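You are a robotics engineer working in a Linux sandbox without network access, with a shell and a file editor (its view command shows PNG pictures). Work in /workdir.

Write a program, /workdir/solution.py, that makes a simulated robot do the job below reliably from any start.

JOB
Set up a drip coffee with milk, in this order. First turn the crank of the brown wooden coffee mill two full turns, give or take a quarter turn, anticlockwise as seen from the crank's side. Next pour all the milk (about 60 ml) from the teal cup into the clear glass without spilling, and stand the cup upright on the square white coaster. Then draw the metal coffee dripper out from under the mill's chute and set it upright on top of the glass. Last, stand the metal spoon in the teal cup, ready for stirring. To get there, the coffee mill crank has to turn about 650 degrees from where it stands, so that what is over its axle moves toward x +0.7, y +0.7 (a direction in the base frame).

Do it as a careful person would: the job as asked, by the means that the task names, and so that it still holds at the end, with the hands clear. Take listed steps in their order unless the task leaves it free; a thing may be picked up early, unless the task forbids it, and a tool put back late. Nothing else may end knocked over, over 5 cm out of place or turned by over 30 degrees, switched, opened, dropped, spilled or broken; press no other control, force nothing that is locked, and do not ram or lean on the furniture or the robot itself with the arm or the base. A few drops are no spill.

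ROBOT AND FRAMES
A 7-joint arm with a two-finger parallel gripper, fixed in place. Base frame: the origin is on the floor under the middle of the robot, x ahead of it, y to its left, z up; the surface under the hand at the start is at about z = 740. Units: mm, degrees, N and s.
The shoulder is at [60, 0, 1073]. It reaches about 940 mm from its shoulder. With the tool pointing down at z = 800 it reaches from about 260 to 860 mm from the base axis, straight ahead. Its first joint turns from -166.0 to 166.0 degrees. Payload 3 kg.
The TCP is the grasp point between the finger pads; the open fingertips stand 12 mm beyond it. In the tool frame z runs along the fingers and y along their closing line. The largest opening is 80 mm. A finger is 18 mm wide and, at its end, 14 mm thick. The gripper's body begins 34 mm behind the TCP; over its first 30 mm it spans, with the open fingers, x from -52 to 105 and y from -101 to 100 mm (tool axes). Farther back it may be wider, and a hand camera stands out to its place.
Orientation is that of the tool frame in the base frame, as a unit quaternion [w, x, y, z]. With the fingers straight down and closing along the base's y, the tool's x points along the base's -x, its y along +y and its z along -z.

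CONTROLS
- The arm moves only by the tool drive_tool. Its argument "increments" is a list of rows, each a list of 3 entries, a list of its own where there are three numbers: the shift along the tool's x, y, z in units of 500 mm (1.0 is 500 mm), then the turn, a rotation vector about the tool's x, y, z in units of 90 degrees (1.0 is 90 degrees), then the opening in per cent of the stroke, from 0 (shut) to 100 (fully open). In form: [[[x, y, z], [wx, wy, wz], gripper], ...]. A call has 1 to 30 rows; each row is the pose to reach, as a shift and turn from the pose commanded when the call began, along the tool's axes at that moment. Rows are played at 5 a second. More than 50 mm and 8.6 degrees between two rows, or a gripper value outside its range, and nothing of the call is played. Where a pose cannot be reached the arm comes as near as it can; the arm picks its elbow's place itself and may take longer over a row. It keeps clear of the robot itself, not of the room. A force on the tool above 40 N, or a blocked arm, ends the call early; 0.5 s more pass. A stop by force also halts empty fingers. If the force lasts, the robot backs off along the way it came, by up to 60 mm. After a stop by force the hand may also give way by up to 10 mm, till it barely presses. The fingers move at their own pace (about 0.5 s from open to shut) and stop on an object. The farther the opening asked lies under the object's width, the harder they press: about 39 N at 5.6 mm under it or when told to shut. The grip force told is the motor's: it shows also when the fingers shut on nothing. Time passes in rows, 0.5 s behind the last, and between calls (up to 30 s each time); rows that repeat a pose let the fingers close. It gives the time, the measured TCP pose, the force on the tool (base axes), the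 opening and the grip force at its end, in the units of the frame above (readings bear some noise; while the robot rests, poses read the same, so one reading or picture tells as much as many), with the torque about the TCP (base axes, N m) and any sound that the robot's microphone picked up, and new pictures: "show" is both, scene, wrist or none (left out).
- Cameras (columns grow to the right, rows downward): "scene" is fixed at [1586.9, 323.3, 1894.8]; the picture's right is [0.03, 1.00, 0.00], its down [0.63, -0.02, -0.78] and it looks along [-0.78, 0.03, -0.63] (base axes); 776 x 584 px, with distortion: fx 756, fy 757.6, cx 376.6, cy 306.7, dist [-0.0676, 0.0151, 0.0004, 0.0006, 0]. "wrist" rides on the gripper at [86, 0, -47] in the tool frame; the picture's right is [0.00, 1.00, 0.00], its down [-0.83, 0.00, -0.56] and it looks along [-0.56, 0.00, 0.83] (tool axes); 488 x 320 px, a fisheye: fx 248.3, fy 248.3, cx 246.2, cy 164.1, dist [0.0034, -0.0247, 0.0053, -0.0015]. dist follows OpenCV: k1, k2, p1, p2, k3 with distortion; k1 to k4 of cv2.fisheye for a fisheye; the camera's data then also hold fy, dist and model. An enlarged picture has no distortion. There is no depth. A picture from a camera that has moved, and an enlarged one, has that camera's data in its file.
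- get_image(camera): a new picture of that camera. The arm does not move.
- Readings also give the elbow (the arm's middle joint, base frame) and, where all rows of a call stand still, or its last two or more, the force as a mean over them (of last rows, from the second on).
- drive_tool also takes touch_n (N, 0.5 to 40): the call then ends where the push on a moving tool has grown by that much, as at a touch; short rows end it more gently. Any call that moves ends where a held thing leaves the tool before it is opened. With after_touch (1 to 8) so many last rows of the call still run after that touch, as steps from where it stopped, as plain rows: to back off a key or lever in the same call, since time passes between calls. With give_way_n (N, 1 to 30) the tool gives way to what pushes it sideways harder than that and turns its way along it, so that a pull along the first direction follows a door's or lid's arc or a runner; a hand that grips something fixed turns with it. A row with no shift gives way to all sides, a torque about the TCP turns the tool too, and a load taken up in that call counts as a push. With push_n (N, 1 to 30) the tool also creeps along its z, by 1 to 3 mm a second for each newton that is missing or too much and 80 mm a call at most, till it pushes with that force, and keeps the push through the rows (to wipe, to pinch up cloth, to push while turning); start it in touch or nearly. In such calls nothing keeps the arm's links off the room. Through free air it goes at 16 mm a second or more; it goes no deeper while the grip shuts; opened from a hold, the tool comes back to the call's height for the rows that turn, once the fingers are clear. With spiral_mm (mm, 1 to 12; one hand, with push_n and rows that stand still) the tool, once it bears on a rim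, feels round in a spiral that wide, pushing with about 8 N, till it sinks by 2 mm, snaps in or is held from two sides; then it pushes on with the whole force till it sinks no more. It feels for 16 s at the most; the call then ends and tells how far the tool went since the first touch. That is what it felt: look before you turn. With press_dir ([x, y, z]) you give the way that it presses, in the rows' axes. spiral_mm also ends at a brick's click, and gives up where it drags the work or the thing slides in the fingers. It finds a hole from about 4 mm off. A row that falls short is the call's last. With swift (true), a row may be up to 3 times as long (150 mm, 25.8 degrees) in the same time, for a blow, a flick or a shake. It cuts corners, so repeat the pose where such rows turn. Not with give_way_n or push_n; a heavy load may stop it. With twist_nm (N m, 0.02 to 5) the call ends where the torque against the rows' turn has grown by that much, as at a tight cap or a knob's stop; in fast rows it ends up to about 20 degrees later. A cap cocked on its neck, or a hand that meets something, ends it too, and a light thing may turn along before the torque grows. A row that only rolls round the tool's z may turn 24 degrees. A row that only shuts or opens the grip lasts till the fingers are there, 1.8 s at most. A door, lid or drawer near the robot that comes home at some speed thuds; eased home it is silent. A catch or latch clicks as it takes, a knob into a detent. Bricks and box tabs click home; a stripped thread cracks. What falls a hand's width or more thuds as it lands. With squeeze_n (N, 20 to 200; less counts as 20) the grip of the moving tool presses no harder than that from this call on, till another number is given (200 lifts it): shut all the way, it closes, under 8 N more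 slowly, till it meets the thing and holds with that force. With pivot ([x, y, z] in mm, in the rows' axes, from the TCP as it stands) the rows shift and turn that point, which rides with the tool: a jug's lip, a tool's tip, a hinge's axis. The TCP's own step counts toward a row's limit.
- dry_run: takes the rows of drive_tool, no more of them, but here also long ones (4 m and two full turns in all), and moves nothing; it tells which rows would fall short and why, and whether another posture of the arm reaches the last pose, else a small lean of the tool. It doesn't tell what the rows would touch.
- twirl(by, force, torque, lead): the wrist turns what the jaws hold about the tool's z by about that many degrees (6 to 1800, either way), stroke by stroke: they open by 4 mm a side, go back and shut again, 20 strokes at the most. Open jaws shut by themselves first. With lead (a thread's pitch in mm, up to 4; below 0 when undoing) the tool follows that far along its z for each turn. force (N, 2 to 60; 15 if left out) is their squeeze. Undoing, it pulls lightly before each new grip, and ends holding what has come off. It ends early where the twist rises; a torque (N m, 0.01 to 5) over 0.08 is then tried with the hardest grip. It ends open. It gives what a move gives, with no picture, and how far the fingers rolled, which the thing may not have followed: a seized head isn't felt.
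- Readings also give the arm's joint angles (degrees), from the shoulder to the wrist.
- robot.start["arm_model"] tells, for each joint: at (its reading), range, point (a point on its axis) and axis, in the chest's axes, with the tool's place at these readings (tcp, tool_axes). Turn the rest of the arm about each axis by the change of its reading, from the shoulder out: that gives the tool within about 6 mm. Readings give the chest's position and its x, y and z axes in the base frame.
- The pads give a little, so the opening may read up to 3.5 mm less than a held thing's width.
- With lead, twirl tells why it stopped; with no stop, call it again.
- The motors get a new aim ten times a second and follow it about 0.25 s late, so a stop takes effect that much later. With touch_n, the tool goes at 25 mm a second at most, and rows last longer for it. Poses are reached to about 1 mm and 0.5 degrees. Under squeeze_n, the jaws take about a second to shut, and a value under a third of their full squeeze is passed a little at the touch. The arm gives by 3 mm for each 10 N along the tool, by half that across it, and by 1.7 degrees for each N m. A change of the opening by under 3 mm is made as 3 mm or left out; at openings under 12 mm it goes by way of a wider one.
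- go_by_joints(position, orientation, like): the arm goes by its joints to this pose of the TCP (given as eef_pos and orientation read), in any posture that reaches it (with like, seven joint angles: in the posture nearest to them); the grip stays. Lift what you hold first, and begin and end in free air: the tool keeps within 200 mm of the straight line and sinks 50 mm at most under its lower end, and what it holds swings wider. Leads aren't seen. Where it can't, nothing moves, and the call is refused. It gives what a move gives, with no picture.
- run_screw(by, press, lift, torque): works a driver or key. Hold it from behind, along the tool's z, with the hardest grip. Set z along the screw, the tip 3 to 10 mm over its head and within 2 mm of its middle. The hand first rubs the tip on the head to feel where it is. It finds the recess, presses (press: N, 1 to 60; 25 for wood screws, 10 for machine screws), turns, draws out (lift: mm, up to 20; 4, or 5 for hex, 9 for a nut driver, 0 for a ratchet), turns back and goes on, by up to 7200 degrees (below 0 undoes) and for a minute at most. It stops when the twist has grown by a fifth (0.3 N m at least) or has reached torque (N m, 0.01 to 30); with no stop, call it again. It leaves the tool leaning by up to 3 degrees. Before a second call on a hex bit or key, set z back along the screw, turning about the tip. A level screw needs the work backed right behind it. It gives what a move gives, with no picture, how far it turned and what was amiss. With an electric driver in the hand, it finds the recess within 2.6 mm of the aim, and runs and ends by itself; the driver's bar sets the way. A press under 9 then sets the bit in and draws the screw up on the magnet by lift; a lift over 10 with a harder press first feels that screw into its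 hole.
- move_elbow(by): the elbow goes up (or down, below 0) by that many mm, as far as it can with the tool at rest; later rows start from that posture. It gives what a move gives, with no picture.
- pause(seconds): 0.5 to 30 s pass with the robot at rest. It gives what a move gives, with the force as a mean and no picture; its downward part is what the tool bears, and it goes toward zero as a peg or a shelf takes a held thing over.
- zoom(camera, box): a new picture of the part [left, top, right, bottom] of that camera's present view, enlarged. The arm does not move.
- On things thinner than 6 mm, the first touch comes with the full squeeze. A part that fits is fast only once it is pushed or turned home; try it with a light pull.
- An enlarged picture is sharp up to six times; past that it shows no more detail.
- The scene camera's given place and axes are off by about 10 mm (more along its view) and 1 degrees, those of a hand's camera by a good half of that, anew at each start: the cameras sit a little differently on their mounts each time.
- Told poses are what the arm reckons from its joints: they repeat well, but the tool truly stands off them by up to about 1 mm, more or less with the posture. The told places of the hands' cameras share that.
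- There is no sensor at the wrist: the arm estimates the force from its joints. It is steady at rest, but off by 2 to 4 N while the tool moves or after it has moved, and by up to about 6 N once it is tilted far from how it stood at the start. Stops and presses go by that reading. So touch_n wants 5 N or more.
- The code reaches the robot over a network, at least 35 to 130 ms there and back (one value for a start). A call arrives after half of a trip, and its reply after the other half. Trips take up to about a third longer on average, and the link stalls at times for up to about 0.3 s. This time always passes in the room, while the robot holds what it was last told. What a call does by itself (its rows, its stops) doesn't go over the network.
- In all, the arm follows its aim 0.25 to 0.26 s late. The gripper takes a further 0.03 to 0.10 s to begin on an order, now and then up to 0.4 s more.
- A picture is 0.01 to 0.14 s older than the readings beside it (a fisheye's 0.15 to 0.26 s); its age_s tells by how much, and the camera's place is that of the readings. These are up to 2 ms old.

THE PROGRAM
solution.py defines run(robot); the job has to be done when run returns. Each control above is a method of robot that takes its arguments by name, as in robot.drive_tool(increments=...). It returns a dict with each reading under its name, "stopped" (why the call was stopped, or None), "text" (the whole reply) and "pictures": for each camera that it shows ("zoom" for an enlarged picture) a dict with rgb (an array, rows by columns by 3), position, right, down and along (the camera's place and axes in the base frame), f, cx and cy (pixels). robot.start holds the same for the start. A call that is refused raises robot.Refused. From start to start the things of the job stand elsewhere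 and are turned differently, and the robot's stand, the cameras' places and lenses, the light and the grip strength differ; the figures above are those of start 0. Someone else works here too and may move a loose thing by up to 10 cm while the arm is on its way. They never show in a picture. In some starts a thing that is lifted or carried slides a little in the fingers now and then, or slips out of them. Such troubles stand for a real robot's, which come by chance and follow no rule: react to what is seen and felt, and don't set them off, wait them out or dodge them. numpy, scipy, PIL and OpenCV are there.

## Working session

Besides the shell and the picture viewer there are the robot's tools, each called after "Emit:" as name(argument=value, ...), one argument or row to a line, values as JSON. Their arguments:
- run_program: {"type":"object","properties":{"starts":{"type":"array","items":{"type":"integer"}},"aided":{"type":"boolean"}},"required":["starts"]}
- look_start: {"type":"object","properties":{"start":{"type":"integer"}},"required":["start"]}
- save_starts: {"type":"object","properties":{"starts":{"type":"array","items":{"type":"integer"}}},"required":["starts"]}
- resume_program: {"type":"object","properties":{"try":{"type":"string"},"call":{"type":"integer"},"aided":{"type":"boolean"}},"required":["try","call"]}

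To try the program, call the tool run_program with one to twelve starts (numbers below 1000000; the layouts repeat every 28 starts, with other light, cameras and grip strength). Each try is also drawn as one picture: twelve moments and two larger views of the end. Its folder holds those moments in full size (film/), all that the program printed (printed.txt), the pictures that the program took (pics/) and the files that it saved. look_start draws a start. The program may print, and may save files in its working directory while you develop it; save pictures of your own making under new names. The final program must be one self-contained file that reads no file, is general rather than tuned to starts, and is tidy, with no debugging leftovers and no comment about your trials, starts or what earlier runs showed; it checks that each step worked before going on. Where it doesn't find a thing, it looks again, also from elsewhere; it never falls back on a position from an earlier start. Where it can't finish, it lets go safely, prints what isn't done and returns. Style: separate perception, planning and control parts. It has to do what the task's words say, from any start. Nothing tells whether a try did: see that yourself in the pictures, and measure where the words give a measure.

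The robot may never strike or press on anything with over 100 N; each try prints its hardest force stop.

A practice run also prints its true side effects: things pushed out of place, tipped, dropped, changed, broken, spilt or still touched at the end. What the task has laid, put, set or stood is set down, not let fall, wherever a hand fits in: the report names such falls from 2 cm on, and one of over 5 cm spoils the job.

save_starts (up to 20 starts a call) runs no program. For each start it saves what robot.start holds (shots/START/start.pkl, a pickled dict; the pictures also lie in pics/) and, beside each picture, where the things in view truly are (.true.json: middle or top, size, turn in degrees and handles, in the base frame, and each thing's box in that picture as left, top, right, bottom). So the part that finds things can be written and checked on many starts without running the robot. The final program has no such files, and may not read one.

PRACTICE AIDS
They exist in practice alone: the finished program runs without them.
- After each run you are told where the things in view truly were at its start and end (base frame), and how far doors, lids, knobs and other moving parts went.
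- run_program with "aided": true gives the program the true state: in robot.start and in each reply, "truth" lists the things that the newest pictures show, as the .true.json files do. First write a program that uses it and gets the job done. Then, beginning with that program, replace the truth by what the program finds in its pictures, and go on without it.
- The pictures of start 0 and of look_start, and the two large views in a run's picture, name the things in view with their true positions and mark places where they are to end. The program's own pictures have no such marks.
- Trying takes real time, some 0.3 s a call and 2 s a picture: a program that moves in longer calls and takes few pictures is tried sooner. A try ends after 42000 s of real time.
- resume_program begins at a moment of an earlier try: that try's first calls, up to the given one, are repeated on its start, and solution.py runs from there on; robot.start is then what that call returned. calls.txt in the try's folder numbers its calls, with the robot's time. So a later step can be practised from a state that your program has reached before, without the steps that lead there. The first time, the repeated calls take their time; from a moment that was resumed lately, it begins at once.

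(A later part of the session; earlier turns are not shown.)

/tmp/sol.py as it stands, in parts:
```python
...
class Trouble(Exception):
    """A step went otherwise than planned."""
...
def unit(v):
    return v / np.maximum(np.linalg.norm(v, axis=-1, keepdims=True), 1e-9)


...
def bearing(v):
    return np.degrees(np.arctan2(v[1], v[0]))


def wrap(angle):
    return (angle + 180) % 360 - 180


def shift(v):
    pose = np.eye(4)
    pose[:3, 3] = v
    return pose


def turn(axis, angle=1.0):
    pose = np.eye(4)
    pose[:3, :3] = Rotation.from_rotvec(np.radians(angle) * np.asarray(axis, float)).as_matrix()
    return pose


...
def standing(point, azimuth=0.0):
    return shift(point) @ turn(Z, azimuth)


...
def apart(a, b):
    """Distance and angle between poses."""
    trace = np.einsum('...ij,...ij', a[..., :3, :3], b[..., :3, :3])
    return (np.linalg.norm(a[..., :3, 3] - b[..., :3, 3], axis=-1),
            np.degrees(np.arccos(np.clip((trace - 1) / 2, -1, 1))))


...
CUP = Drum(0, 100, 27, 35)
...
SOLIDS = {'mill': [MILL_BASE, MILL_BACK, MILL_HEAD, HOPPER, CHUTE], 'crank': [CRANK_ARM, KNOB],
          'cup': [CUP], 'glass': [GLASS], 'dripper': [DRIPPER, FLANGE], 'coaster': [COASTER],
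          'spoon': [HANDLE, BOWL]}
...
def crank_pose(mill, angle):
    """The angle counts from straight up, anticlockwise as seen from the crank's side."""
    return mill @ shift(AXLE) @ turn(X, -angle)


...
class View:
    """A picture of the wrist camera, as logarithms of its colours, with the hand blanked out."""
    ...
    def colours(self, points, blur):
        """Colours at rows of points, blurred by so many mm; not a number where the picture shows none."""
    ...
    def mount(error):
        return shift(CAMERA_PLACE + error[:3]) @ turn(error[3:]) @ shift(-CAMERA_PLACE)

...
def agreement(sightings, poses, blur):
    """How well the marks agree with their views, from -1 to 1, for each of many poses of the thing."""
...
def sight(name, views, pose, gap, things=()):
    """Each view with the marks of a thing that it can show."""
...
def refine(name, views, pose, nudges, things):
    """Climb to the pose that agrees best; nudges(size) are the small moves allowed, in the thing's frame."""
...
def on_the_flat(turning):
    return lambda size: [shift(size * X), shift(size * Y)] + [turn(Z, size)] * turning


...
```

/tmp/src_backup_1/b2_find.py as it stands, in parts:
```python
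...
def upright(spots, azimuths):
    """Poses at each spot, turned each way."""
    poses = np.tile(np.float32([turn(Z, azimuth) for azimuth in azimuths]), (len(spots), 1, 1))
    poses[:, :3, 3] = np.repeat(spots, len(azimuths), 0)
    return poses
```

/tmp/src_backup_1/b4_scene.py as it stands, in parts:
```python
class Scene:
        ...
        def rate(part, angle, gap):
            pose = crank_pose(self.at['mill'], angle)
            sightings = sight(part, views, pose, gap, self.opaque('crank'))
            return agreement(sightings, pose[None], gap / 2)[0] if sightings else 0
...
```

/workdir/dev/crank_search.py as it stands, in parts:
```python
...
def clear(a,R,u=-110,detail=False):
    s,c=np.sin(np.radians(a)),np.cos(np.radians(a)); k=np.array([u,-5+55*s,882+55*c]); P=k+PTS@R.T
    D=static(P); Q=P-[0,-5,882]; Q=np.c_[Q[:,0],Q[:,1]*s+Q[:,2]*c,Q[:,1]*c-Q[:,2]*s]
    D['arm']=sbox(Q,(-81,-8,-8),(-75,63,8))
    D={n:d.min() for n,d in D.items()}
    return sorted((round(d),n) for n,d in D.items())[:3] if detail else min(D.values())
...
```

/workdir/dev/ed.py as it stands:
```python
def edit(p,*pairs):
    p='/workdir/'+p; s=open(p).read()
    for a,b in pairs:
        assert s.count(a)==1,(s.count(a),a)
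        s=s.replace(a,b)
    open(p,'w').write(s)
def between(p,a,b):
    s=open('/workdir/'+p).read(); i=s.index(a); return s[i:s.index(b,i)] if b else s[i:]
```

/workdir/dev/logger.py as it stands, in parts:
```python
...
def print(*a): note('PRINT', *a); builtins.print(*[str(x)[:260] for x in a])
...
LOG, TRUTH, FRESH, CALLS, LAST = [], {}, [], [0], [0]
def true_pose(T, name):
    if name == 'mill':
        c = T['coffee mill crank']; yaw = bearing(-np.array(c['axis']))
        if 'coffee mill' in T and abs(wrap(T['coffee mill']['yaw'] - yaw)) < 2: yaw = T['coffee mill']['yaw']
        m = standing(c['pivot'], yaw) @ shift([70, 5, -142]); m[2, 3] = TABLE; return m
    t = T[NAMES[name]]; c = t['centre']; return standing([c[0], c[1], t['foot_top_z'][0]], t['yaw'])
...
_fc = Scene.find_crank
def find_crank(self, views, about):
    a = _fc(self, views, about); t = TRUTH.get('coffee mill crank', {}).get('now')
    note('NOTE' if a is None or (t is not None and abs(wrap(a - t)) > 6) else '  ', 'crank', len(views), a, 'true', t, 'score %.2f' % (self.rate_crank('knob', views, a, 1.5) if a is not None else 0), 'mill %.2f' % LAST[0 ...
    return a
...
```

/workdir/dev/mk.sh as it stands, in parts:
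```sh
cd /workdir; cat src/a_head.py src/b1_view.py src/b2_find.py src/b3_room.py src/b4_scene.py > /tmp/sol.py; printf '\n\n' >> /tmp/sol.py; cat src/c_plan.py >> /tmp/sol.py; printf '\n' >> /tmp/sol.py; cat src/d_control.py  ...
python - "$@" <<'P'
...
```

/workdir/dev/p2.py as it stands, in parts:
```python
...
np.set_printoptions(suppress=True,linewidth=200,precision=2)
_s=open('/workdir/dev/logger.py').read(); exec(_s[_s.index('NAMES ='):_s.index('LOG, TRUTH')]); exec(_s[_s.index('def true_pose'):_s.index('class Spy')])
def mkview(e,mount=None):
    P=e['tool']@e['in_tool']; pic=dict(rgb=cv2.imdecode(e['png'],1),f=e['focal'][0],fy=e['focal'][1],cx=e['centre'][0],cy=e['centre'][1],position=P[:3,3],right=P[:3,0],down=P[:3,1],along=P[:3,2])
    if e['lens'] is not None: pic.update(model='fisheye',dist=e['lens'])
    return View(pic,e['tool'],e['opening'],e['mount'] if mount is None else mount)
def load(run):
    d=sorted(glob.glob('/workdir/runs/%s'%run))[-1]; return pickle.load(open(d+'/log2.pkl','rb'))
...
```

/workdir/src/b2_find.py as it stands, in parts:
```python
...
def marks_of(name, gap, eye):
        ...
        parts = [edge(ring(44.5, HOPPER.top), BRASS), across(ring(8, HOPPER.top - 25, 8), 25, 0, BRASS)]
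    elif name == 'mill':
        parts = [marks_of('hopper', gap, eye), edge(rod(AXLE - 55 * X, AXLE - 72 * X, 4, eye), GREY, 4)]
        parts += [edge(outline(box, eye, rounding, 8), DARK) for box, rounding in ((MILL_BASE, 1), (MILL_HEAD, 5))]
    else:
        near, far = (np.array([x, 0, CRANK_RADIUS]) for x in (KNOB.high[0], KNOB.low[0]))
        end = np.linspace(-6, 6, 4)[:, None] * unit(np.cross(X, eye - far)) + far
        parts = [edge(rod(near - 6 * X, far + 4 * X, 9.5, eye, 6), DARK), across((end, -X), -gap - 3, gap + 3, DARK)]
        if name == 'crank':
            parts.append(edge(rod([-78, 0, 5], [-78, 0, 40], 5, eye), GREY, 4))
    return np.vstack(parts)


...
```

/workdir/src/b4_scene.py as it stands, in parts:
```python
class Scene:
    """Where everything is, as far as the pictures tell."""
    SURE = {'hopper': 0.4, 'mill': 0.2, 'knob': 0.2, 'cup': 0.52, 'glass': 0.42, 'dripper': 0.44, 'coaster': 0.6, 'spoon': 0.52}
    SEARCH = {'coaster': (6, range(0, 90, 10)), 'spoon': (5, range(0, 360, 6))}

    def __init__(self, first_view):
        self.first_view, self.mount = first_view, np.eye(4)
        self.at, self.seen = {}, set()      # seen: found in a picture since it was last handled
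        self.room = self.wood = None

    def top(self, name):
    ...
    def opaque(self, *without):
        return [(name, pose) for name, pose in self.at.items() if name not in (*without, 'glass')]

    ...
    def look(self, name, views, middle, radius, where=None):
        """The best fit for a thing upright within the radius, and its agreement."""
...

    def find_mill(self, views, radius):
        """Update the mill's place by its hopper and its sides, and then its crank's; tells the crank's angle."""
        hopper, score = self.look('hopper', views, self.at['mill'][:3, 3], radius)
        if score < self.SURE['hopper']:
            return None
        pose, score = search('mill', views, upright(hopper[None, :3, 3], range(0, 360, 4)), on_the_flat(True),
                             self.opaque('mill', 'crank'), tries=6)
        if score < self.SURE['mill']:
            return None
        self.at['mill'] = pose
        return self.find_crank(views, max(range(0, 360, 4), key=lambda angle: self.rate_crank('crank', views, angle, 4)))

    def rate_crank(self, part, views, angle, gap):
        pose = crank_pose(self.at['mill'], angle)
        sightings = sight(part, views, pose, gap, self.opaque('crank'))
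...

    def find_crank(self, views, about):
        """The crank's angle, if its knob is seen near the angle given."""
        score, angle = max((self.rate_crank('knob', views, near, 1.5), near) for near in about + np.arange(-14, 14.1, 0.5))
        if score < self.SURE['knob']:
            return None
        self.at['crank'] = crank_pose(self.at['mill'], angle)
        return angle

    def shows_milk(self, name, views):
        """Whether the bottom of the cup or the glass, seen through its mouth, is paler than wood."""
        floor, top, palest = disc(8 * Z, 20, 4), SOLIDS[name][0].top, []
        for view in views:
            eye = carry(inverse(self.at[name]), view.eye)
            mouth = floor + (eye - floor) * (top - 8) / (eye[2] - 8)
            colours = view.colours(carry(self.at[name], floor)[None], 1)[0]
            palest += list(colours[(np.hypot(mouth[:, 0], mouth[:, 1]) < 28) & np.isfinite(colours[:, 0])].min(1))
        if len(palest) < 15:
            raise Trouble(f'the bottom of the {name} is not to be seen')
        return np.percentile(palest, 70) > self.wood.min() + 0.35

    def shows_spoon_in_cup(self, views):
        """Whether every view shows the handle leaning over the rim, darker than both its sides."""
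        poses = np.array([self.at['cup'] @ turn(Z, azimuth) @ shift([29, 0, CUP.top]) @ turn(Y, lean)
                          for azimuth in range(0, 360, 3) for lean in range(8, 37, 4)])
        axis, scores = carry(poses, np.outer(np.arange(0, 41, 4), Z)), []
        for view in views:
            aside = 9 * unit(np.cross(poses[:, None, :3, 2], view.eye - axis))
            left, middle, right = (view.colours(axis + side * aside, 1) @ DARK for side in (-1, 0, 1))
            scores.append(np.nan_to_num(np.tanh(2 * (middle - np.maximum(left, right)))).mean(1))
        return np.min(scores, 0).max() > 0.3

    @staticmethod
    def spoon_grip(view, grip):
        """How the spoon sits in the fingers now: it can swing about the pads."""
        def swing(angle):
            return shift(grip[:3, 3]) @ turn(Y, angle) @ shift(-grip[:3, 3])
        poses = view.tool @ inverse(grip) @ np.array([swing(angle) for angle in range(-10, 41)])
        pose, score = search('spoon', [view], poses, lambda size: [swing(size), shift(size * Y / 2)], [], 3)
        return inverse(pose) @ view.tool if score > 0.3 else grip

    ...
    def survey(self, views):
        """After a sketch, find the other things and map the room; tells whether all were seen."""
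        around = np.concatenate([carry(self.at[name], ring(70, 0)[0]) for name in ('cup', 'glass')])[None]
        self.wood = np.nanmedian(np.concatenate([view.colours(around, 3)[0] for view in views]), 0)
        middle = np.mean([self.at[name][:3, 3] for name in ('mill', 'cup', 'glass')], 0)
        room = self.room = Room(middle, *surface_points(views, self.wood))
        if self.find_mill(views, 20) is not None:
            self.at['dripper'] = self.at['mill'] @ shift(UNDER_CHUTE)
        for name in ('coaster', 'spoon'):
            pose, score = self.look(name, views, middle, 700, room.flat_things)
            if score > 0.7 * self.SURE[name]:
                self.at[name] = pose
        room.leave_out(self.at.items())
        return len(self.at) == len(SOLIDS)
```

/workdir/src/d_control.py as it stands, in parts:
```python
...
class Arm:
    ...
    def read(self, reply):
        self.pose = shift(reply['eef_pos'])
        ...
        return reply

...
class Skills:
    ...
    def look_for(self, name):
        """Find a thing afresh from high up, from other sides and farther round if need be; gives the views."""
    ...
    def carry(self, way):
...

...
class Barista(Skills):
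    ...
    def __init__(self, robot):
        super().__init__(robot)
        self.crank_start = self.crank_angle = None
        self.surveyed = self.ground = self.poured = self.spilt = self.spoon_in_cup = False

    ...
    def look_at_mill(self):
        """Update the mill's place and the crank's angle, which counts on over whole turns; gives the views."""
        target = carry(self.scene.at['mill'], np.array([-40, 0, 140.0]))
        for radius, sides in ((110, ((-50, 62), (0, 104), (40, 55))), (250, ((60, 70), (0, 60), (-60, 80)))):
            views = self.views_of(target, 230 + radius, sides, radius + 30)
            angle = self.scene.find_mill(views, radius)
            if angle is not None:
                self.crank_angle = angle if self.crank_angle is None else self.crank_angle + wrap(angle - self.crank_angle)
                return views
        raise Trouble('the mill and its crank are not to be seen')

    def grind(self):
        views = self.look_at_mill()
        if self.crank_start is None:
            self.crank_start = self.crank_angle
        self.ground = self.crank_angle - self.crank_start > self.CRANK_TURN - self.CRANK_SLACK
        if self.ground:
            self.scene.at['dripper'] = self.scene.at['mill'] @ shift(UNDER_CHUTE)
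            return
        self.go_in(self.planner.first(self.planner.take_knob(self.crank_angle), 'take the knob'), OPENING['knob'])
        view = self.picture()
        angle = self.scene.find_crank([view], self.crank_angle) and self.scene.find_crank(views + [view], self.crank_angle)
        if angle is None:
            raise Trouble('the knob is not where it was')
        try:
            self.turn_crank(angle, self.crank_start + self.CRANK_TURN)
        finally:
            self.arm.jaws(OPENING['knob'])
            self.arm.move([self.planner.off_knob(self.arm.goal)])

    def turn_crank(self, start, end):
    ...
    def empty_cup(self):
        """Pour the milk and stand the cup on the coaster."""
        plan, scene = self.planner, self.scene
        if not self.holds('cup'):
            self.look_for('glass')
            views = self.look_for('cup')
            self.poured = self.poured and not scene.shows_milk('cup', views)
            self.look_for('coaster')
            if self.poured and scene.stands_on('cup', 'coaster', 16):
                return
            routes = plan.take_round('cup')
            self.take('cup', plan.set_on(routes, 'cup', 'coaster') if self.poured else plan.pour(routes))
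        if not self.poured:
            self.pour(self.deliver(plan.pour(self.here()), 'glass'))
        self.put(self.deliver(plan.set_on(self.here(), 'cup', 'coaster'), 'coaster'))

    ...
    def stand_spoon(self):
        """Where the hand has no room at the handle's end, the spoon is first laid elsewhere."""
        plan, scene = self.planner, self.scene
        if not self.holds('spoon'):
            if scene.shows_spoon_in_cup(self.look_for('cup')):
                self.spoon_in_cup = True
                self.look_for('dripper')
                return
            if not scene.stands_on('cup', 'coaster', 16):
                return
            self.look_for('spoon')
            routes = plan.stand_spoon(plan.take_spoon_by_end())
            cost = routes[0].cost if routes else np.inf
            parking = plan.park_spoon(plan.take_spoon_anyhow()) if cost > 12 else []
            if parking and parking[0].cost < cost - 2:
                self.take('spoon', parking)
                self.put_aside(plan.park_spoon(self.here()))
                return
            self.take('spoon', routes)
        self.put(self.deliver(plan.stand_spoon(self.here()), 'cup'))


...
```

```bash
cd /workdir; cut -c1-330 runs/015_start9/dev.txt
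```

```text
== survey call 0 pic 0 0s
   sketch True 14s ('mill', array([-4.4, -2.8,  0. ]), 45.0) ('cup', array([-1.6, -1.2,  0. ]), 0) ('glass', array([-0.8, -1.2,  0. ]), 0)
   sketch True 22s ('mill', array([-2.1, -0. ,  0. ]), 45.0) ('cup', array([-1.4, -1. ,  0. ]), 0) ('glass', array([-0.8, -1.7,  0. ]), 0)
   crank 11 70.5 true 70.0 score 0.63 mill 0.34 [-0.2 -1.6  0. ] -0.5 pic 10
   survey True 45s ('mill', array([-0.2, -1.6,  0. ]), -0.5) ('cup', array([-1.4, -1. ,  0. ]), 0) ('glass', array([-0.8, -1.7,  0. ]), 0) ('dripper', array([ 0.1, -1.1,  0. ]), 0) ('coaster', array([-0.3, -1.4,  0. ]), 0) ('spoon', array([-1.3, -0.7,  0. ]), 0.7)
== grind call 33 pic 11 201s
   crank 3 66.5 true 70.0 score 0.53 mill 0.36 [ 0.2 -0.4  0. ] 0.0 pic 13
   plan take the knob cost 14.9 aim [-45.  58.] call 42
   crank 1 72.0 true 70.0 score 0.73 mill 0.36 [ 0.2 -0.4  0. ] 0.0 pic 14
   crank 4 67.5 true 70.0 score 0.59 mill 0.36 [ 0.2 -0.4  0. ] 0.0 pic 14
== grind call 113 pic 15 682s
NOTE crank 3 350.5 true 749.9 score 0.22 mill 0.29 [-0.3 -1.2  0. ] -96.0 pic 17
PRINT While trying to turn the crank: no clear way to take the knob
== recover call 123 pic 18 712s
== grind call 124 pic 18 716s
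   crank 3 28.5 true 749.9 score 0.72 mill 0.49 [-0.9 -0.5  0. ] -0.7 pic 20
== empty_cup call 133 pic 21 739s
   find glass 2 True score 0.87 shift 1.3 err [-0.6 -0.5  0. ] 0 pic 22 call 139
   find cup 2 True score 0.69 shift 1.6 err [-0.9  0.5  0. ] 0 pic 24 call 145
   find coaster 2 True score 0.93 shift 1.3 err [-0.3 -0.1  0. ] 0 pic 26 call 151
   plan take the cup cost 6.1 aim [-50. 160.] call 151
   find cup 1 True score 0.69 shift 2.9 err [ 0.9 -1.7  0. ] 0 pic 27 call 156
   find cup 1 True score 0.70 shift 0.2 err [ 0.9 -2.   0. ] 0 pic 28 call 160
   plan bring the cup to the glass cost 5.2 aim [-50. 160.] call 164
   in hand cup [ 1.1 -0.3  0.9] tilt 1 w 65.8 pic 29
   find glass 1 True score 0.84 shift 2.3 err [-0.1 -2.7  0. ] 0 pic 29 call 167
   in hand cup [ 1.4 -0.   1.3] tilt 39 w 65.8 pic 30
   find glass 1 True score 0.66 shift 1.1 err [ 0.7 -2.   0. ] 0 pic 30 call 170
   plan bring the cup to the coaster cost 2.8 aim [11. 52.] call 174
   in hand cup [1.  0.8 1.2] tilt 0 w 65.8 pic 31
   find coaster 1 True score 0.89 shift 3.3 err [ 0.4 -3.4  0. ] 0 pic 31 call 177
   in hand cup [1.5 1.1 1.4] tilt 1 w 65.8 pic 32
   find coaster 1 True score 0.85 shift 1.1 err [ 1.  -2.4  0. ] 0 pic 32 call 180
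  STOP 183 stopped in row 14: the force on the tool changed by as much as was ask [649. 431. 828.] [-0.  3.  2.]
== empty_cup call 185 pic 33 1183s
   find glass 2 True score 0.58 shift 2.1 err [-0.8 -0.5  0. ] 0 pic 34 call 192
   find cup 2 True score 0.84 shift 1.8 err [-0.7  0.2  0. ] 0 pic 36 call 198
   shows_milk False 0s
   find coaster 2 True score 0.88 shift 3.0 err [-0.5  0.1  0. ] 0 pic 38 call 204
== cap_glass call 204 pic 39 1253s
   find dripper 2 True score 0.67 shift 0.3 err [-0.7 -0.4  0. ] 0 pic 40 call 210
   find glass 2 True score 0.62 shift 0.2 err [-0.8 -0.7  0. ] 0 pic 42 call 216
   shows_milk True 0s
   find spoon 2 True score 0.71 shift 2.0 err [-1.7  0.7  0. ] 0.0 pic 44 call 222
   plan take the dripper cost 10.5 aim [23.  5.] call 222
   find dripper 1 True score 0.60 shift 1.8 err [ 0.6 -1.5  0. ] 0 pic 45 call 227
   find dripper 1 True score 0.58 shift 1.5 err [ 1.7 -0.5  0. ] 0 pic 46 call 231
   plan put the dripper aside cost 9.3 aim [23.  5.] call 235
  STOP 238 stopped in row 12: the force on the tool changed by as much as was ask [339. 391. 795.] [-3.  2.  3.]
== cap_glass call 240 pic 47 1413s
   find dripper 2 True score 0.82 shift 2.4 err [-0.7 -0.3  0. ] 0 pic 48 call 247
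   find glass 2 True score 0.58 shift 0.0 err [-0.8 -0.7  0. ] 0 pic 50 call 253
   shows_milk True 0s
   plan take the dripper cost 3.2 aim [96. 52.] call 253
   find dripper 1 True score 0.85 shift 2.1 err [1.2 0.6 0. ] 0 pic 51 call 258
   find dripper 1 True score 0.65 shift 0.9 err [0.3 0.7 0. ] 0 pic 52 call 262
   plan bring the dripper to the glass cost 2.2 aim [96. 52.] call 266
   in hand dripper [ 0.3 -1.2 -0.5] tilt 0 w 62.1 pic 53
   find glass 1 True score 0.57 shift 1.2 err [ 0.4 -0.7  0. ] 0 pic 53 call 269
   in hand dripper [-0.1 -0.5 -0.2] tilt 0 w 62.1 pic 54
   find glass 1 True score 0.59 shift 0.2 err [ 0.4 -1.   0. ] 0 pic 54 call 272
  STOP 275 stopped in row 12: the force on the tool changed by as much as was ask [529. 488. 880.] [-3.  2.  2.]
== cap_glass call 277 pic 55 1577s
   find dripper 2 True score 0.82 shift 1.2 err [-1.2  0.7  0. ] 0 pic 56 call 284
== stand_spoon call 284 pic 57 1594s
   find cup 2 True score 0.85 shift 0.2 err [-0.9  0.3  0. ] 0 pic 58 call 290
   shows_spoon_in_cup False 0s
   find spoon 2 True score 0.69 shift 0.1 err [-1.8  0.8  0. ] 0.0 pic 60 call 296
   plan take the spoon cost 1.5 aim [-39. 129.] call 296
   find spoon 1 True score 0.60 shift 1.7 err [-1.1 -0.6  0. ] -0.2 pic 61 call 301
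NOTE truly moved spoon [375. 248. 745.] [460. 275. 745.] call 305 tcp [319. 302. 785.]
   find spoon 1 True score 0.71 shift 111.1 err [-0.  -1.3  0. ] -0.2 pic 62 call 305
PRINT While trying to stand the spoon in the cup: the spoon has been moved
== recover call 305 pic 63 1674s
== stand_spoon call 307 pic 63 1685s
   find cup 2 True score 0.83 shift 1.1 err [-0.1 -0.3  0. ] 0 pic 64 call 314
   shows_spoon_in_cup True 0s
   find dripper 2 True score 0.82 shift 0.6 err [-1.7  0.4  0. ] 0 pic 66 call 320
== recover call 320 pic 67 1753s
PRINT The drip coffee is set up
```

```bash
cd /workdir; uptime; ps aux --sort=-%cpu | head -5 | cut -c1-160; python dev/p2.py 015_start9 4 15 16 17 14 57 58 63 64
```

```text
 19:20:49 up  5:19,  0 users,  load average: 0.02, 0.03, 0.08
USER       PID %CPU %MEM    VSZ   RSS TTY      STAT START   TIME COMMAND
root         1  0.2  0.3  65492 13116 ?        S<Ll 14:01   0:55 /process_api --firecracker-init --addr 0.0.0.0:2024 --max-ws-buffer-size 32768 --block-local-co
root      3805  0.2  0.0      0     0 ?        I    18:39   0:07 [kdamond.0]
root       432  0.0  0.0   5556  1164 ?        Sl   14:01   0:02 line_io_tools/binary_backend --uid 1000 --gid 1000 --startup-timeout 60 --env {"AWS_CA_BUNDLE":
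67
```

View /workdir/pics/a.png

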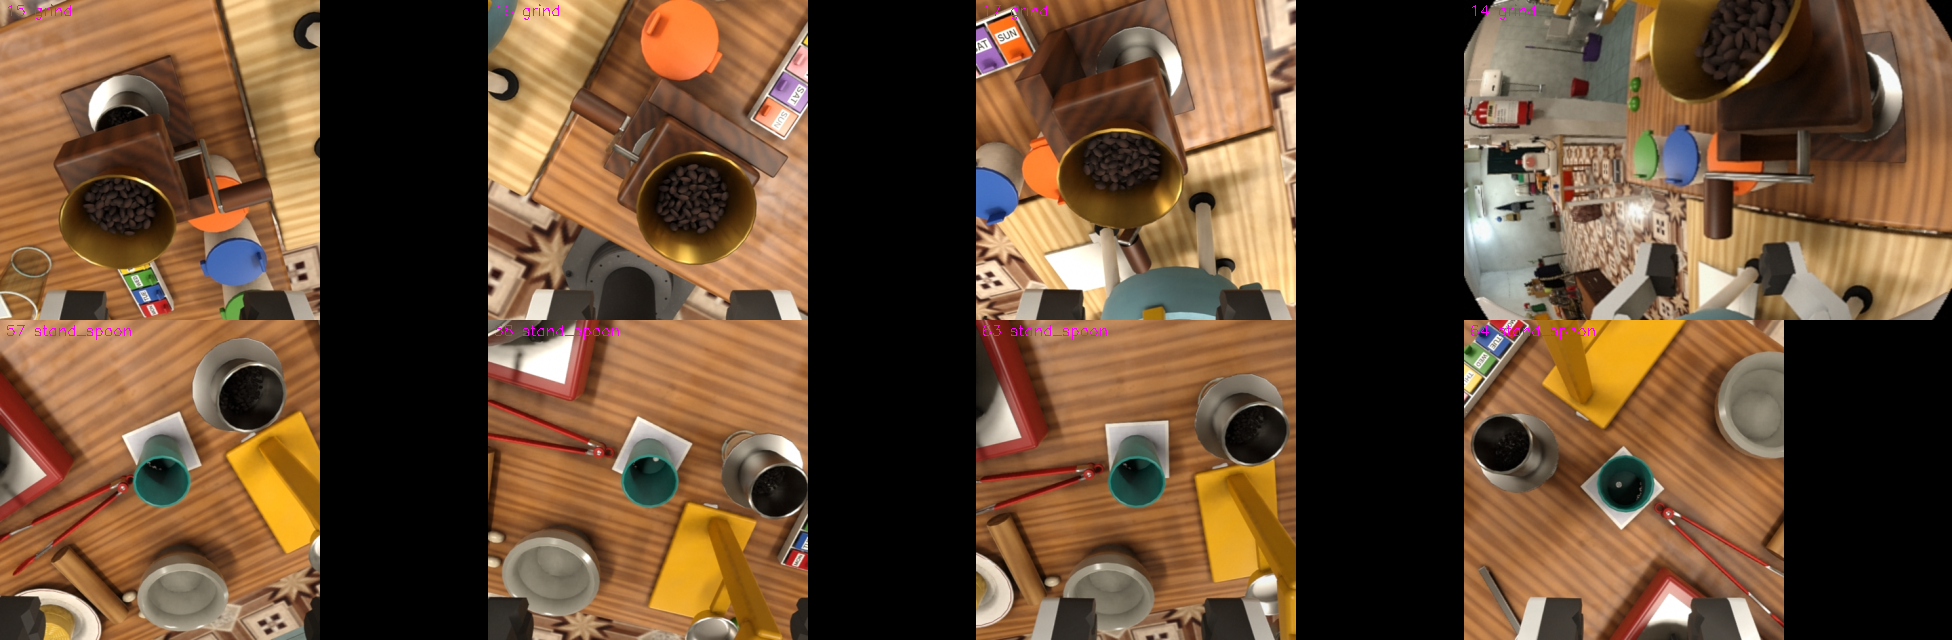

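```bash
cd /workdir; cat > dev/t17.py <<'E'
exec(open('/workdir/dev/p2.py').read())
def feats(G,views,lo,hi,w,gain):
    poses=np.array([G@turn(Z,a)@shift([29,0,CUP.top])@turn(Y,lean) for a in range(0,360,3) for lean in range(8,37,4)])
    axis=carry(poses,np.outer(np.arange(lo,hi,4),Z)); R=[]
    for view in views:
        aside=9*unit(np.cross(poses[:,None,:3,2],view.eye-axis))
        left,middle,right=(view.colours(axis+side*aside,1)@np.array(w) for side in (-1,0,1))
        R.append(np.nan_to_num(np.tanh(gain*(middle-np.maximum(left,right)))).mean(1))
    return np.array(R)
cases=[]
for r in ('011_start6','012_start0','012_start1','013_start2','013_start3','013_start7','013_start32','013_start10'):
    L=pickle.load(open('/workdir/runs/%s/log.pkl'%r,'rb')); M=np.load('/workdir/runs/%s/mount.npy'%r)
    for tag,idx in (('empty',[26,27]),('with',[len(L)-2,len(L)-1])):
        if tag=='with' and r[-2:] in ('32','10'): continue
        cases.append((r,tag,true_pose(L[idx[-1]]['truth'],'cup'),[View(L[i]['pic'],L[i]['tool'],L[i]['opening'],M) for i in idx]))
L=load('015_start9')
for idx in ([35,36],[57,58],[63,64]): cases.append(('015','empty',true_pose(L[idx[-1]]['truth'],'cup'),[mkview(L[i]) for i in idx]))
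for r,tag,G,V in sorted(cases,key=lambda c:c[1]):
    o=feats(G,V,4,41,(-1,0,0),4); i=feats(G,V,-36,1,(0,-1,0),4); a=feats(G,V,-32,41,(-.6,-.6,0),4)
    print(r,tag,'outer %.2f inner %.2f  min(o,i) %.2f  sum %.2f | all: mean %.2f min %.2f'%(o.mean(0).max(),i.mean(0).max(),np.minimum(o.mean(0),i.mean(0)).max(),(o+i).mean(0).max()/2,a.mean(0).max(),a.min(0).max()))
E
python dev/t17.py
python - <<'E'
exec(open('/workdir/dev/ed.py').read())
edit('src/b4_scene.py',(between('src/b4_scene.py','    def find_mill(','    def find_crank('),'''    def rate(self, part, views, pose, gap):
        sightings = sight(part, views, pose, gap, self.opaque('mill', 'crank') + [('mill', self.at['mill'])])
        return agreement(sightings, pose[None], gap / 2)[0] if sightings else 0

    def find_mill(self, views, radius, swing):
        """Update the mill's place, if it is seen within the radius and the swing; tells its crank's angle."""
        before = self.at['mill']
        hopper, score = self.look('hopper', views, before[:3, 3], radius)
        if score < self.SURE['hopper']:
            return None
        fits, others = [], self.opaque('mill', 'crank')
        for azimuth in bearing(before[:3, 0]) + np.arange(-swing, swing + 1, 5):
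            pose = standing(hopper[:3, 3], azimuth)
            fits.append((agreement(sight('mill', views, pose, 4, others + [('mill', pose)]), pose[None], 2)[0], pose))
        fits.sort(key=lambda fit: -fit[0])
        self.at['mill'], score = max((refine('mill', views, pose, on_the_flat(True), others) for _, pose in fits[:4]),
                                     key=lambda fit: fit[1])
        about = max(range(0, 360, 5), key=lambda angle: self.rate('crank', views, crank_pose(self.at['mill'], angle), 4))
        angle = self.find_crank(views, about) if score > self.SURE['mill'] else None
        if angle is None:
            self.at['mill'] = before
        return angle

'''),("score, angle = max((self.rate_crank('knob', views, near, 1.5), near) for near in about + np.arange(-14, 14.1, 0.5))",
"""score, angle = max((self.rate('knob', views, crank_pose(self.at['mill'], near), 1.5), near)
                           for near in about + np.arange(-14, 14.1, 0.5))"""),
("self.find_mill(views, 20)","self.find_mill(views, 20, 180)"),("'knob': 0.2,","'knob': 0.3,"))
edit('src/d_control.py',("for radius, sides in ((110, ((-50, 62), (0, 104), (40, 55))), (250, ((60, 70), (0, 60), (-60, 80)))):",
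"for radius, swing, sides in ((110, 35, ((-50, 62), (0, 104), (40, 55))), (250, 180, ((60, 70), (0, 60), (-60, 80)))):"),("find_mill(views, radius)","find_mill(views, radius, swing)"))
edit('dev/logger.py',("self.rate_crank('knob', views, a, 1.5)","self.rate('knob', views, crank_pose(self.at['mill'], a), 1.5)"),("'mill %.2f' % LAST[0]","'mill %.2f' % self.rate('mill', views, self.at['mill'], 1.5)"))
E
cat > dev/t18.py <<'E'
exec(open('/workdir/dev/p2.py').read())
cases=[]
for r in ('011_start6','012_start0','012_start1','012_start4','013_start2','013_start3','013_start5','013_start7','013_start32','013_start10'):
    L=pickle.load(open('/workdir/runs/%s/log.pkl'%r,'rb')); M=np.load('/workdir/runs/%s/mount.npy'%r)
    for idx in (range(8),[8,9,10],[12,13,14]): cases.append((r,L[idx[-1]]['truth'],[View(L[i]['pic'],L[i]['tool'],L[i]['opening'],M) for i in idx]))
L=load('015_start9')
for idx in (range(11),[11,12,13],[15,16,17],[18,19,20]): cases.append(('015',L[idx[-1]]['truth'],[mkview(L[i],L[20]['mount']) for i in idx]))
for r,T,V in cases:
    S=Scene(V[0]); G=true_pose(T,'mill'); S.at['mill']=standing(G[:3,3]+[6,-7,0],12); t=time.time(); a=S.find_mill(V,20,180); t=time.time()-t
    P=S.at['mill']; s=S.rate('mill',V,P,1.5); k=S.rate('knob',V,S.at['crank'],1.5) if a is not None else 0
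    f=[]
    for off in (90,180,270):
        Q,s2=refine('mill',V,P@turn(Z,off),on_the_flat(True),[]); S.at['mill']=Q; f.append('%.2f/%.2f'%(s2,max(S.rate('knob',V,crank_pose(Q,x),1.5) for x in range(0,360,4))))
    print(r,len(V),(P-G)[:2,3],'%.1f'%apart(P,G)[1],'crank err %.1f'%wrap((a or 0)-T['coffee mill crank']['now']),'score %.2f/%.2f'%(s,k),'false',*f,'%.0fs'%t)
E
python dev/t18.py
```

```text
011_start6 empty outer 0.58 inner 0.44  min(o,i) 0.15  sum 0.27 | all: mean 0.22 min 0.22
012_start0 empty outer 0.37 inner 0.54  min(o,i) 0.19  sum 0.20 | all: mean 0.18 min 0.17
012_start1 empty outer 0.59 inner 0.66  min(o,i) 0.21  sum 0.32 | all: mean 0.29 min 0.17
013_start2 empty outer 0.54 inner 0.90  min(o,i) 0.24  sum 0.47 | all: mean 0.45 min 0.26
013_start3 empty outer 0.65 inner 0.59  min(o,i) 0.11  sum 0.24 | all: mean 0.28 min 0.09
013_start7 empty outer 0.18 inner 0.51  min(o,i) 0.15  sum 0.26 | all: mean 0.27 min 0.21
013_start32 empty outer 0.42 inner 0.54  min(o,i) 0.03  sum 0.21 | all: mean 0.13 min 0.09
013_start10 empty outer 0.65 inner 0.76  min(o,i) 0.15  sum 0.31 | all: mean 0.25 min 0.04
015 empty outer 0.53 inner 0.45  min(o,i) 0.27  sum 0.38 | all: mean 0.45 min 0.17
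015 empty outer 0.51 inner 0.44  min(o,i) 0.27  sum 0.39 | all: mean 0.47 min 0.20
015 empty outer 0.68 inner 0.41  min(o,i) 0.41  sum 0.53 | all: mean 0.57 min 0.36
011_start6 with outer 0.97 inner 0.81  min(o,i) 0.76  sum 0.78 | all: mean 0.88 min 0.86
012_start0 with outer 0.93 inner 0.54  min(o,i) 0.54  sum 0.71 | all: mean 0.76 min 0.57
012_start1 with outer 0.91 inner 0.54  min(o,i) 0.48  sum 0.59 | all: mean 0.57 min 0.25
013_start2 with outer 0.64 inner 0.71  min(o,i) 0.39  sum 0.48 | all: mean 0.48 min 0.37
013_start3 with outer 0.92 inner 0.70  min(o,i) 0.33  sum 0.47 | all: mean 0.44 min 0.29
013_start7 with outer 0.98 inner 0.58  min(o,i) 0.32  sum 0.42 | all: mean 0.56 min 0.36
011_start6 8 [-0.18 -0.49] 0.2 crank err 2.0 score 0.34/0.59 false 0.22/0.10 0.24/0.09 0.24/0.10 3s
011_start6 3 [-0.71 -0.95] 0.7 crank err -5.0 score 0.41/0.58 false 0.32/0.14 0.32/0.14 0.33/0.19 1s
011_start6 3 [-0.91 -0.77] 1.0 crank err -0.6 score 0.42/0.58 false 0.32/0.14 0.30/0.20 0.33/0.21 2s
012_start0 8 [ 0.43 -1.58] 0.5 crank err 0.0 score 0.33/0.57 false 0.22/0.13 0.24/0.12 0.24/0.17 3s
012_start0 3 [-0.69 -1.12] 1.0 crank err -7.0 score 0.41/0.55 false 0.31/0.13 0.30/0.17 0.33/0.26 1s
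012_start0 3 [-0.59 -0.44] 0.8 crank err -0.4 score 0.39/0.63 false 0.31/0.13 0.30/0.15 0.32/0.26 1s
012_start1 8 [-0.15  0.5 ] 0.5 crank err -3.0 score 0.41/0.53 false 0.22/0.11 0.32/0.13 0.24/0.07 3s
012_start1 3 [0.23 1.13] 0.8 crank err -6.5 score 0.39/0.60 false 0.34/0.10 0.29/0.21 0.33/0.18 1s
012_start1 3 [0.48 1.04] 0.5 crank err 0.2 score 0.38/0.57 false 0.32/0.11 0.28/0.16 0.33/0.16 1s
012_start4 8 [-0.5  0. ] 0.2 crank err -0.5 score 0.42/0.46 false 0.27/0.12 0.35/0.10 0.25/0.07 2s
012_start4 3 [-0.75  0.79] 0.2 crank err -2.5 score 0.42/0.64 false 0.33/0.07 0.29/0.17 0.33/0.17 1s
012_start4 3 [0.16 1.22] 0.5 crank err -0.4 score 0.39/0.66 false 0.33/0.07 0.29/0.19 0.32/0.17 1s
013_start2 8 [-0.97  0.74] 0.2 crank err -3.5 score 0.32/0.62 false 0.21/0.13 0.23/0.12 0.28/0.13 2s
013_start2 3 [ 0.21 -1.37] 1.0 crank err -8.5 score 0.38/0.59 false 0.33/0.20 0.29/0.16 0.32/0.19 1s
013_start2 3 [ 0.23 -0.38] 0.8 crank err 0.1 score 0.37/0.61 false 0.34/0.20 0.27/0.17 0.32/0.22 1s
013_start3 8 [ 0.23 -0.57] 0.0 crank err -5.0 score 0.36/0.54 false 0.23/0.07 0.24/0.12 0.30/0.13 3s
013_start3 3 [ 0.88 -0.73] 0.5 crank err -6.0 score 0.41/0.59 false 0.35/0.05 0.31/0.20 0.34/0.25 1s
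013_start3 3 [ 0.97 -0.08] 0.2 crank err -15.9 score 0.38/0.39 false 0.34/0.09 0.29/0.30 0.32/0.19 1s
013_start5 8 [-1.83  3.03] 0.2 crank err -4.0 score 0.37/0.54 false 0.22/0.06 0.24/0.13 0.23/0.13 2s
013_start5 3 [-1.57  1.34] 1.0 crank err -8.5 score 0.34/0.55 false 0.31/0.14 0.27/0.17 0.31/0.19 1s
013_start5 3 [-1.93  1.99] 0.2 crank err 1.0 score 0.35/0.52 false 0.30/0.12 0.28/0.28 0.33/0.23 1s
013_start7 8 [-0.97 -0.25] 0.2 crank err -4.0 score 0.34/0.52 false 0.21/0.09 0.24/0.09 0.24/0.08 2s
013_start7 3 [-2.33  0.07] 1.3 crank err -8.5 score 0.44/0.57 false 0.35/0.18 0.37/0.19 0.35/0.22 1s
013_start7 3 [-1.65  0.24] 1.0 crank err -0.6 score 0.41/0.63 false 0.34/0.17 0.36/0.18 0.34/0.23 1s
013_start32 8 [-0.89 -0.65] 0.8 crank err -2.0 score 0.46/0.54 false 0.27/0.08 0.37/0.12 0.25/0.10 2s
013_start32 3 [-0.18 -0.28] 0.5 crank err -5.0 score 0.43/0.62 false 0.36/0.03 0.30/0.20 0.34/0.17 1s
013_start32 3 [ 0.91 -1.05] 0.2 crank err 0.7 score 0.41/0.60 false 0.36/0.04 0.31/0.33 0.34/0.17 1s
013_start10 8 [-0.81  0.03] 0.2 crank err 0.0 score 0.40/0.52 false 0.24/0.10 0.30/0.09 0.25/0.10 2s
013_start10 3 [-1.14  0.13] 0.7 crank err -4.5 score 0.39/0.59 false 0.30/0.12 0.29/0.16 0.32/0.19 1s
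013_start10 3 [-1.84  0.3 ] 0.8 crank err -0.2 score 0.38/0.59 false 0.31/0.14 0.28/0.15 0.31/0.24 1s
015 11 [-0.38 -1.41] 0.5 crank err 0.5 score 0.35/0.63 false 0.22/0.11 0.27/0.11 0.26/0.11 3s
015 3 [ 0.32 -0.31] 0.0 crank err -3.5 score 0.36/0.52 false 0.29/0.18 0.28/0.14 0.30/0.21 1s
015 3 [ 0.69 -0.33] 0.2 crank err 0.1 score 0.34/0.66 false 0.28/0.15 0.28/0.14 0.29/0.22 1s
015 3 [-0.9  -0.51] 0.7 crank err -1.4 score 0.49/0.72 false 0.32/0.17 0.39/0.16 0.37/0.15 1s
```

```bash
cd /workdir; python - <<'E'
s=open('/workdir/dev/t17.py').read()
s=s[:s.index('for r,tag,G,V in sorted')]+'''
C={}
for r,tag,G,V in cases: C.setdefault(r,[]).append((tag,G,V))
for r,l in C.items():
    for (t0,G0,V0),(t1,G1,V1) in zip(l,l[1:]):
        out=[]
        for lo,w in ((4,(-1,0,0)),(-12,(-.7,-.3,0)),(-32,(-.6,-.6,0))):
            a=feats(G1,V1,lo,41,w,4).mean(0); b=feats(G1,V0,lo,41,w,4).mean(0); out.append('%.2f'%(a-np.maximum(b,0)).max())
        print(r,t0,t1,out)
'''
open('/workdir/dev/t17.py','w').write(s)
s=open('/workdir/dev/t18.py').read()
s=s[:s.index('for r,T,V in cases')]+'''
for k in (0,1):
  for n in (3,):
    sets=[(T,V+cases[3*i][2]*(k==0)) for i in range(10) for r,T,V in [cases[3*i+1+k]]]
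    R=np.zeros((9,9))
    for T,V in sets:
        G=true_pose(T,'mill'); P=crank_pose(G,T['coffee mill crank']['now']); sg=sight('knob',V,P,1.5,[('mill',G)])
        poses=np.array([P@shift([0,dy,dz]) for dz in range(-4,5) for dy in range(-8,9,2)]); sc=agreement(sg,poses,0.75).reshape(9,9); R+=sc/10
        i,j=np.unravel_index(sc.argmax(),sc.shape); print((2*j-8,i-4),end=' ')
    print(); print(R)
T,V=cases[17][1:]; S=Scene(V[0]); S.at['mill']=true_pose(T,'mill'); print(T['coffee mill crank']['now'])
for part,gap in (('crank',4),('knob',3),('knob',1.5)): print(part,gap,np.array([S.rate(part,V,crank_pose(S.at['mill'],a),gap) for a in range(-10,60,5)]))
'''
open('/workdir/dev/t19.py','w').write(s.replace("print((2*j-8,i-4)","print((int(2*j-8),int(i-4))"))
E
python dev/t17.py; python dev/t19.py
```

```text
011_start6 empty with ['0.97', '0.91', '0.88']
012_start0 empty with ['0.93', '0.94', '0.76']
012_start1 empty with ['0.91', '0.68', '0.57']
013_start2 empty with ['0.64', '0.45', '0.48']
013_start3 empty with ['0.92', '0.81', '0.44']
013_start7 empty with ['0.98', '0.88', '0.56']
015 empty empty ['0.06', '0.08', '0.08']
015 empty empty ['0.68', '0.70', '0.57']
(-2, 0) (-2, 0) (-4, 1) (0, 0) (-4, 0) (-4, 1) (-2, 1) (-4, 0) (-2, 1) (0, 0) 
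[[0.25 0.22 0.19 0.15 0.12 0.09 0.09 0.09 0.11]
 [0.33 0.31 0.28 0.24 0.2  0.17 0.15 0.13 0.13]
 [0.39 0.39 0.37 0.35 0.32 0.28 0.24 0.21 0.18]
 [0.44 0.46 0.47 0.46 0.44 0.4  0.35 0.29 0.25]
 [0.45 0.5  0.53 0.53 0.51 0.48 0.44 0.37 0.3 ]
 [0.39 0.46 0.51 0.53 0.52 0.5  0.46 0.4  0.34]
 [0.28 0.33 0.39 0.42 0.43 0.42 0.39 0.36 0.33]
 [0.16 0.18 0.21 0.23 0.25 0.27 0.27 0.28 0.27]
 [0.06 0.06 0.06 0.06 0.07 0.1  0.14 0.17 0.2 ]]
(-2, 2) (-4, 3) (-4, 3) (-2, 1) (-4, 4) (-2, 4) (-4, 4) (-4, 4) (-2, 4) (-4, 3) 
[[ 0.15  0.04 -0.03 -0.04 -0.02  0.09  0.24  0.33  0.3 ]
 [ 0.07 -0.01 -0.04 -0.03  0.06  0.23  0.36  0.37  0.3 ]
 [ 0.   -0.04 -0.02  0.04  0.21  0.38  0.45  0.36  0.23]
 [-0.03 -0.03  0.03  0.17  0.36  0.49  0.43  0.27  0.11]
 [-0.04  0.02  0.14  0.33  0.49  0.52  0.33  0.14 -0.02]
 [ 0.    0.13  0.3   0.48  0.56  0.41  0.18  0.   -0.1 ]
 [ 0.11  0.28  0.46  0.58  0.51  0.24  0.03 -0.09 -0.13]
 [ 0.26  0.42  0.57  0.56  0.33  0.07 -0.08 -0.13 -0.15]
 [ 0.38  0.54  0.58  0.41  0.14 -0.05 -0.12 -0.15 -0.16]]
749.4
crank 4 [0.07 0.07 0.07 0.07 0.35 0.49 0.39 0.41 0.5  0.41 0.27 0.13 0.06 0.04]
knob 3 [-0.04 -0.08 -0.06 -0.22  0.2   0.44  0.17  0.08  0.49  0.46  0.24  0.01 -0.02  0.  ]
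knob 1.5 [-0.03 -0.1   0.08 -0.21  0.15  0.39  0.1  -0.    0.25  0.49  0.07 -0.08 -0.06 -0.02]
```

```bash
cd /workdir; python - <<'E'
exec(open('/workdir/dev/ed.py').read())
edit('src/b4_scene.py',(between('src/b4_scene.py','    def rate(','    def shows_milk('),'''    def rate(self, part, views, pose, gap, mill):
        """Agreement of the mill or its knob at a pose."""
        sightings = sight(part, views, pose, gap, self.opaque('mill', 'crank') + [('mill', mill)])
        return agreement(sightings, pose[None], gap / 2)[0] if sightings else 0

    def best_crank(self, views, mill, angles, gap):
        return max((self.rate('knob', views, crank_pose(mill, angle), gap, mill), angle) for angle in angles)

    def find_mill(self, views, radius, swing):
        """Update the mill's place, if it is seen within the radius and the swing; tells its crank's angle.

        The mill looks much the same turned by quarters, so the knob decides between them.
        """
        hopper, score = self.look('hopper', views, self.at['mill'][:3, 3], radius)
        if score < self.SURE['hopper']:
            return None
        fits, azimuths = [], bearing(self.at['mill'][:3, 0]) + np.arange(-swing, swing, 5)
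        for quarter in np.array_split(upright(hopper[None, :3, 3], azimuths), swing // 45):
            mill = max(quarter, key=lambda pose: self.rate('mill', views, pose, 4, pose))
            mill, score = refine('mill', views, np.float64(mill), on_the_flat(True), self.opaque('mill', 'crank'))
            knob_score, angle = self.best_crank(views, mill, range(0, 360, 5), 3)
            fits.append((score + knob_score, angle, mill))
        score, angle, mill = max(fits, key=lambda fit: fit[0])
        if score < self.SURE['mill']:
            return None
        self.at['mill'] = mill
        return self.find_crank(views, angle)

    def find_crank(self, views, about):
        """The crank's angle, if its knob is seen near the angle given."""
        score, angle = self.best_crank(views, self.at['mill'], about + np.arange(-20, 21), 1.5)
        if score < self.SURE['knob']:
            return None
        self.at['crank'] = crank_pose(self.at['mill'], angle)
        return angle

'''),("'mill': 0.2, 'knob': 0.3,","'mill': 0.65, 'knob': 0.35,"),
(between('src/b4_scene.py','    def shows_spoon_in_cup(','    @staticmethod'),'''    def left_at_cup(self, name):
        return name not in self.seen and np.linalg.norm((self.at[name] - self.at['cup'])[:2, 3]) < 70

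    def shows_spoon_in_cup(self, views, earlier_views):
        """Whether the handle leans out over the rim: a bar darker than both its sides that was not there before."""
        poses = np.array([self.at['cup'] @ turn(Z, azimuth) @ shift([29, 0, CUP.top]) @ turn(Y, lean)
                          for azimuth in range(0, 360, 3) for lean in range(8, 37, 4)])
        axis = carry(poses, np.outer(np.arange(4, 41, 4), Z))

        def darkness(view):
            aside = 9 * unit(np.cross(poses[:, None, :3, 2], view.eye - axis))
            left, middle, right = (view.colours(axis + side * aside, 1)[..., 0] for side in (-1, 0, 1))
            return np.nan_to_num(np.tanh(4 * (np.minimum(left, right) - middle))).mean(1)
        now, before = (np.mean([darkness(view) for view in some], 0) for some in (views, earlier_views))
        return (now - np.maximum(before, 0)).max() > 0.4

'''))
edit('src/b2_find.py',(between('src/b2_find.py',"        if name == 'crank':","    return np.vstack(parts)"),""))
edit('src/d_control.py',("((110, 35, ","((110, 45, "),
("""        angle = self.scene.find_crank([view], self.crank_angle) and self.scene.find_crank(views + [view], self.crank_angle)
        if angle is None:
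            raise Trouble('the knob is not where it was')
""","""        angles = [self.scene.find_crank(some, self.crank_angle) for some in ([view], views + 3 * [view])]
        if None in angles:
            raise Trouble('the knob is not where it was')
"""),("self.turn_crank(angle, self","self.turn_crank(angles[1], self"),
("""            if scene.shows_spoon_in_cup(self.look_for('cup')):
                self.spoon_in_cup = True
                self.look_for('dripper')
                return
""","""            views = self.look_for('cup')
            if not scene.left_at_cup('spoon'):
                self.empty_cup_views = views
            elif scene.shows_spoon_in_cup(views, self.empty_cup_views):
                self.spoon_in_cup = True
                self.look_for('dripper')
                return
"""),("self.crank_start = self.crank_angle = None","self.crank_start = self.crank_angle = self.empty_cup_views = None"))
edit('src/b4_scene.py',("""        return len(self.at) == len(SOLIDS)""","""        self.seen = set(self.at)
        return len(self.at) == len(SOLIDS)"""))
edit('dev/logger.py',("self.rate('knob', views, crank_pose(self.at['mill'], a), 1.5)","self.rate('knob', views, crank_pose(self.at['mill'], a), 1.5, self.at['mill'])"),("self.rate('mill', views, self.at['mill'], 1.5)","self.rate('mill', views, self.at['mill'], 1.5, self.at['mill'])"))
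s=open('/workdir/dev/t18.py').read()
s=s[:s.index('for r,T,V in cases')]+'''
_bc=Scene.best_crank; K=[]
def bc(self,views,mill,angles,gap):
    r=_bc(self,views,mill,angles,gap)
    if gap==3: K.append('%.2f'%(r[0]+self.rate('mill',views,mill,1.5,mill)))
    return r
Scene.best_crank=bc
for r,T,V in cases:
    S=Scene(V[0]); G=true_pose(T,'mill'); S.at['mill']=standing(G[:3,3]+[6,-7,0],12); t=time.time(); a=S.find_mill(V,20,180); t=time.time()-t
    P=S.at['mill']; print(r[-7:],len(V),'%.1f %.1f'%apart(P,G),'crank err %.1f'%wrap((a or 0)-T['coffee mill crank']['now']),*sorted(K)[::-1][:2],'%.0fs'%t,end=' | ' if len(V)!=3 or cases.index((r,T,V))%3==1 else '\\n'); K.clear()
'''
open('/workdir/dev/t18.py','w').write(s)
E
python dev/t18.py
```

```text
_start6 8 0.4 0.0 crank err 2.0 0.98 0.37 3s | _start6 3 1.0 0.7 crank err -5.0 0.97 0.54 1s | _start6 3 1.2 1.0 crank err -0.6 1.04 0.59 1s
_start0 8 1.6 0.5 crank err 0.0 0.98 0.46 3s | _start0 3 1.3 1.0 crank err -7.0 0.95 0.68 1s | _start0 3 0.7 0.7 crank err 0.1 1.08 0.67 1s
_start1 8 0.5 0.5 crank err -3.0 0.99 0.46 3s | _start1 3 1.2 0.7 crank err -6.0 1.00 0.60 1s | _start1 3 1.1 0.5 crank err 0.7 0.93 0.53 1s
_start4 8 0.5 0.2 crank err 1.0 0.85 0.49 3s | _start4 3 1.1 0.2 crank err -3.0 1.05 0.57 1s | _start4 3 1.2 0.5 crank err -0.4 1.01 0.54 1s
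_start2 8 1.1 0.2 crank err -4.0 1.01 0.43 5s | _start2 3 1.3 1.0 crank err -8.0 1.00 0.58 2s | _start2 3 0.4 0.7 crank err 0.1 0.96 0.66 1s
_start3 8 0.4 0.0 crank err -5.0 0.99 0.48 3s | _start3 3 1.1 0.5 crank err -6.0 1.04 0.53 1s | _start3 3 1.0 0.2 crank err 2.6 0.90 0.55 1s
_start5 8 3.5 0.2 crank err -4.0 0.97 0.43 3s | _start5 3 2.1 1.0 crank err -9.0 0.94 0.52 2s | _start5 3 2.8 0.2 crank err 0.5 0.92 0.59 1s
_start7 8 0.9 0.5 crank err -4.0 0.90 0.38 3s | _start7 3 2.3 1.2 crank err -9.0 1.00 0.56 2s | _start7 3 1.9 1.0 crank err -0.6 1.06 0.54 2s
start32 8 1.1 0.7 crank err -2.0 1.00 0.51 4s | start32 3 0.3 0.5 crank err -5.0 1.06 0.56 2s | start32 3 1.4 0.2 crank err 1.2 0.98 0.59 2s
start10 8 0.6 0.2 crank err 0.0 0.95 0.41 3s | start10 3 1.1 0.5 crank err -5.0 0.96 0.53 1s | start10 3 1.9 0.7 crank err -0.7 0.98 0.63 1s
015 11 1.6 0.5 crank err 1.0 1.05 0.40 4s | 015 3 0.4 0.0 crank err -3.0 0.89 0.53 2s | 015 3 0.8 0.3 crank err 0.1 1.01 0.53 2s
015 3 1.1 0.7 crank err -0.9 1.17 0.61 2s
```

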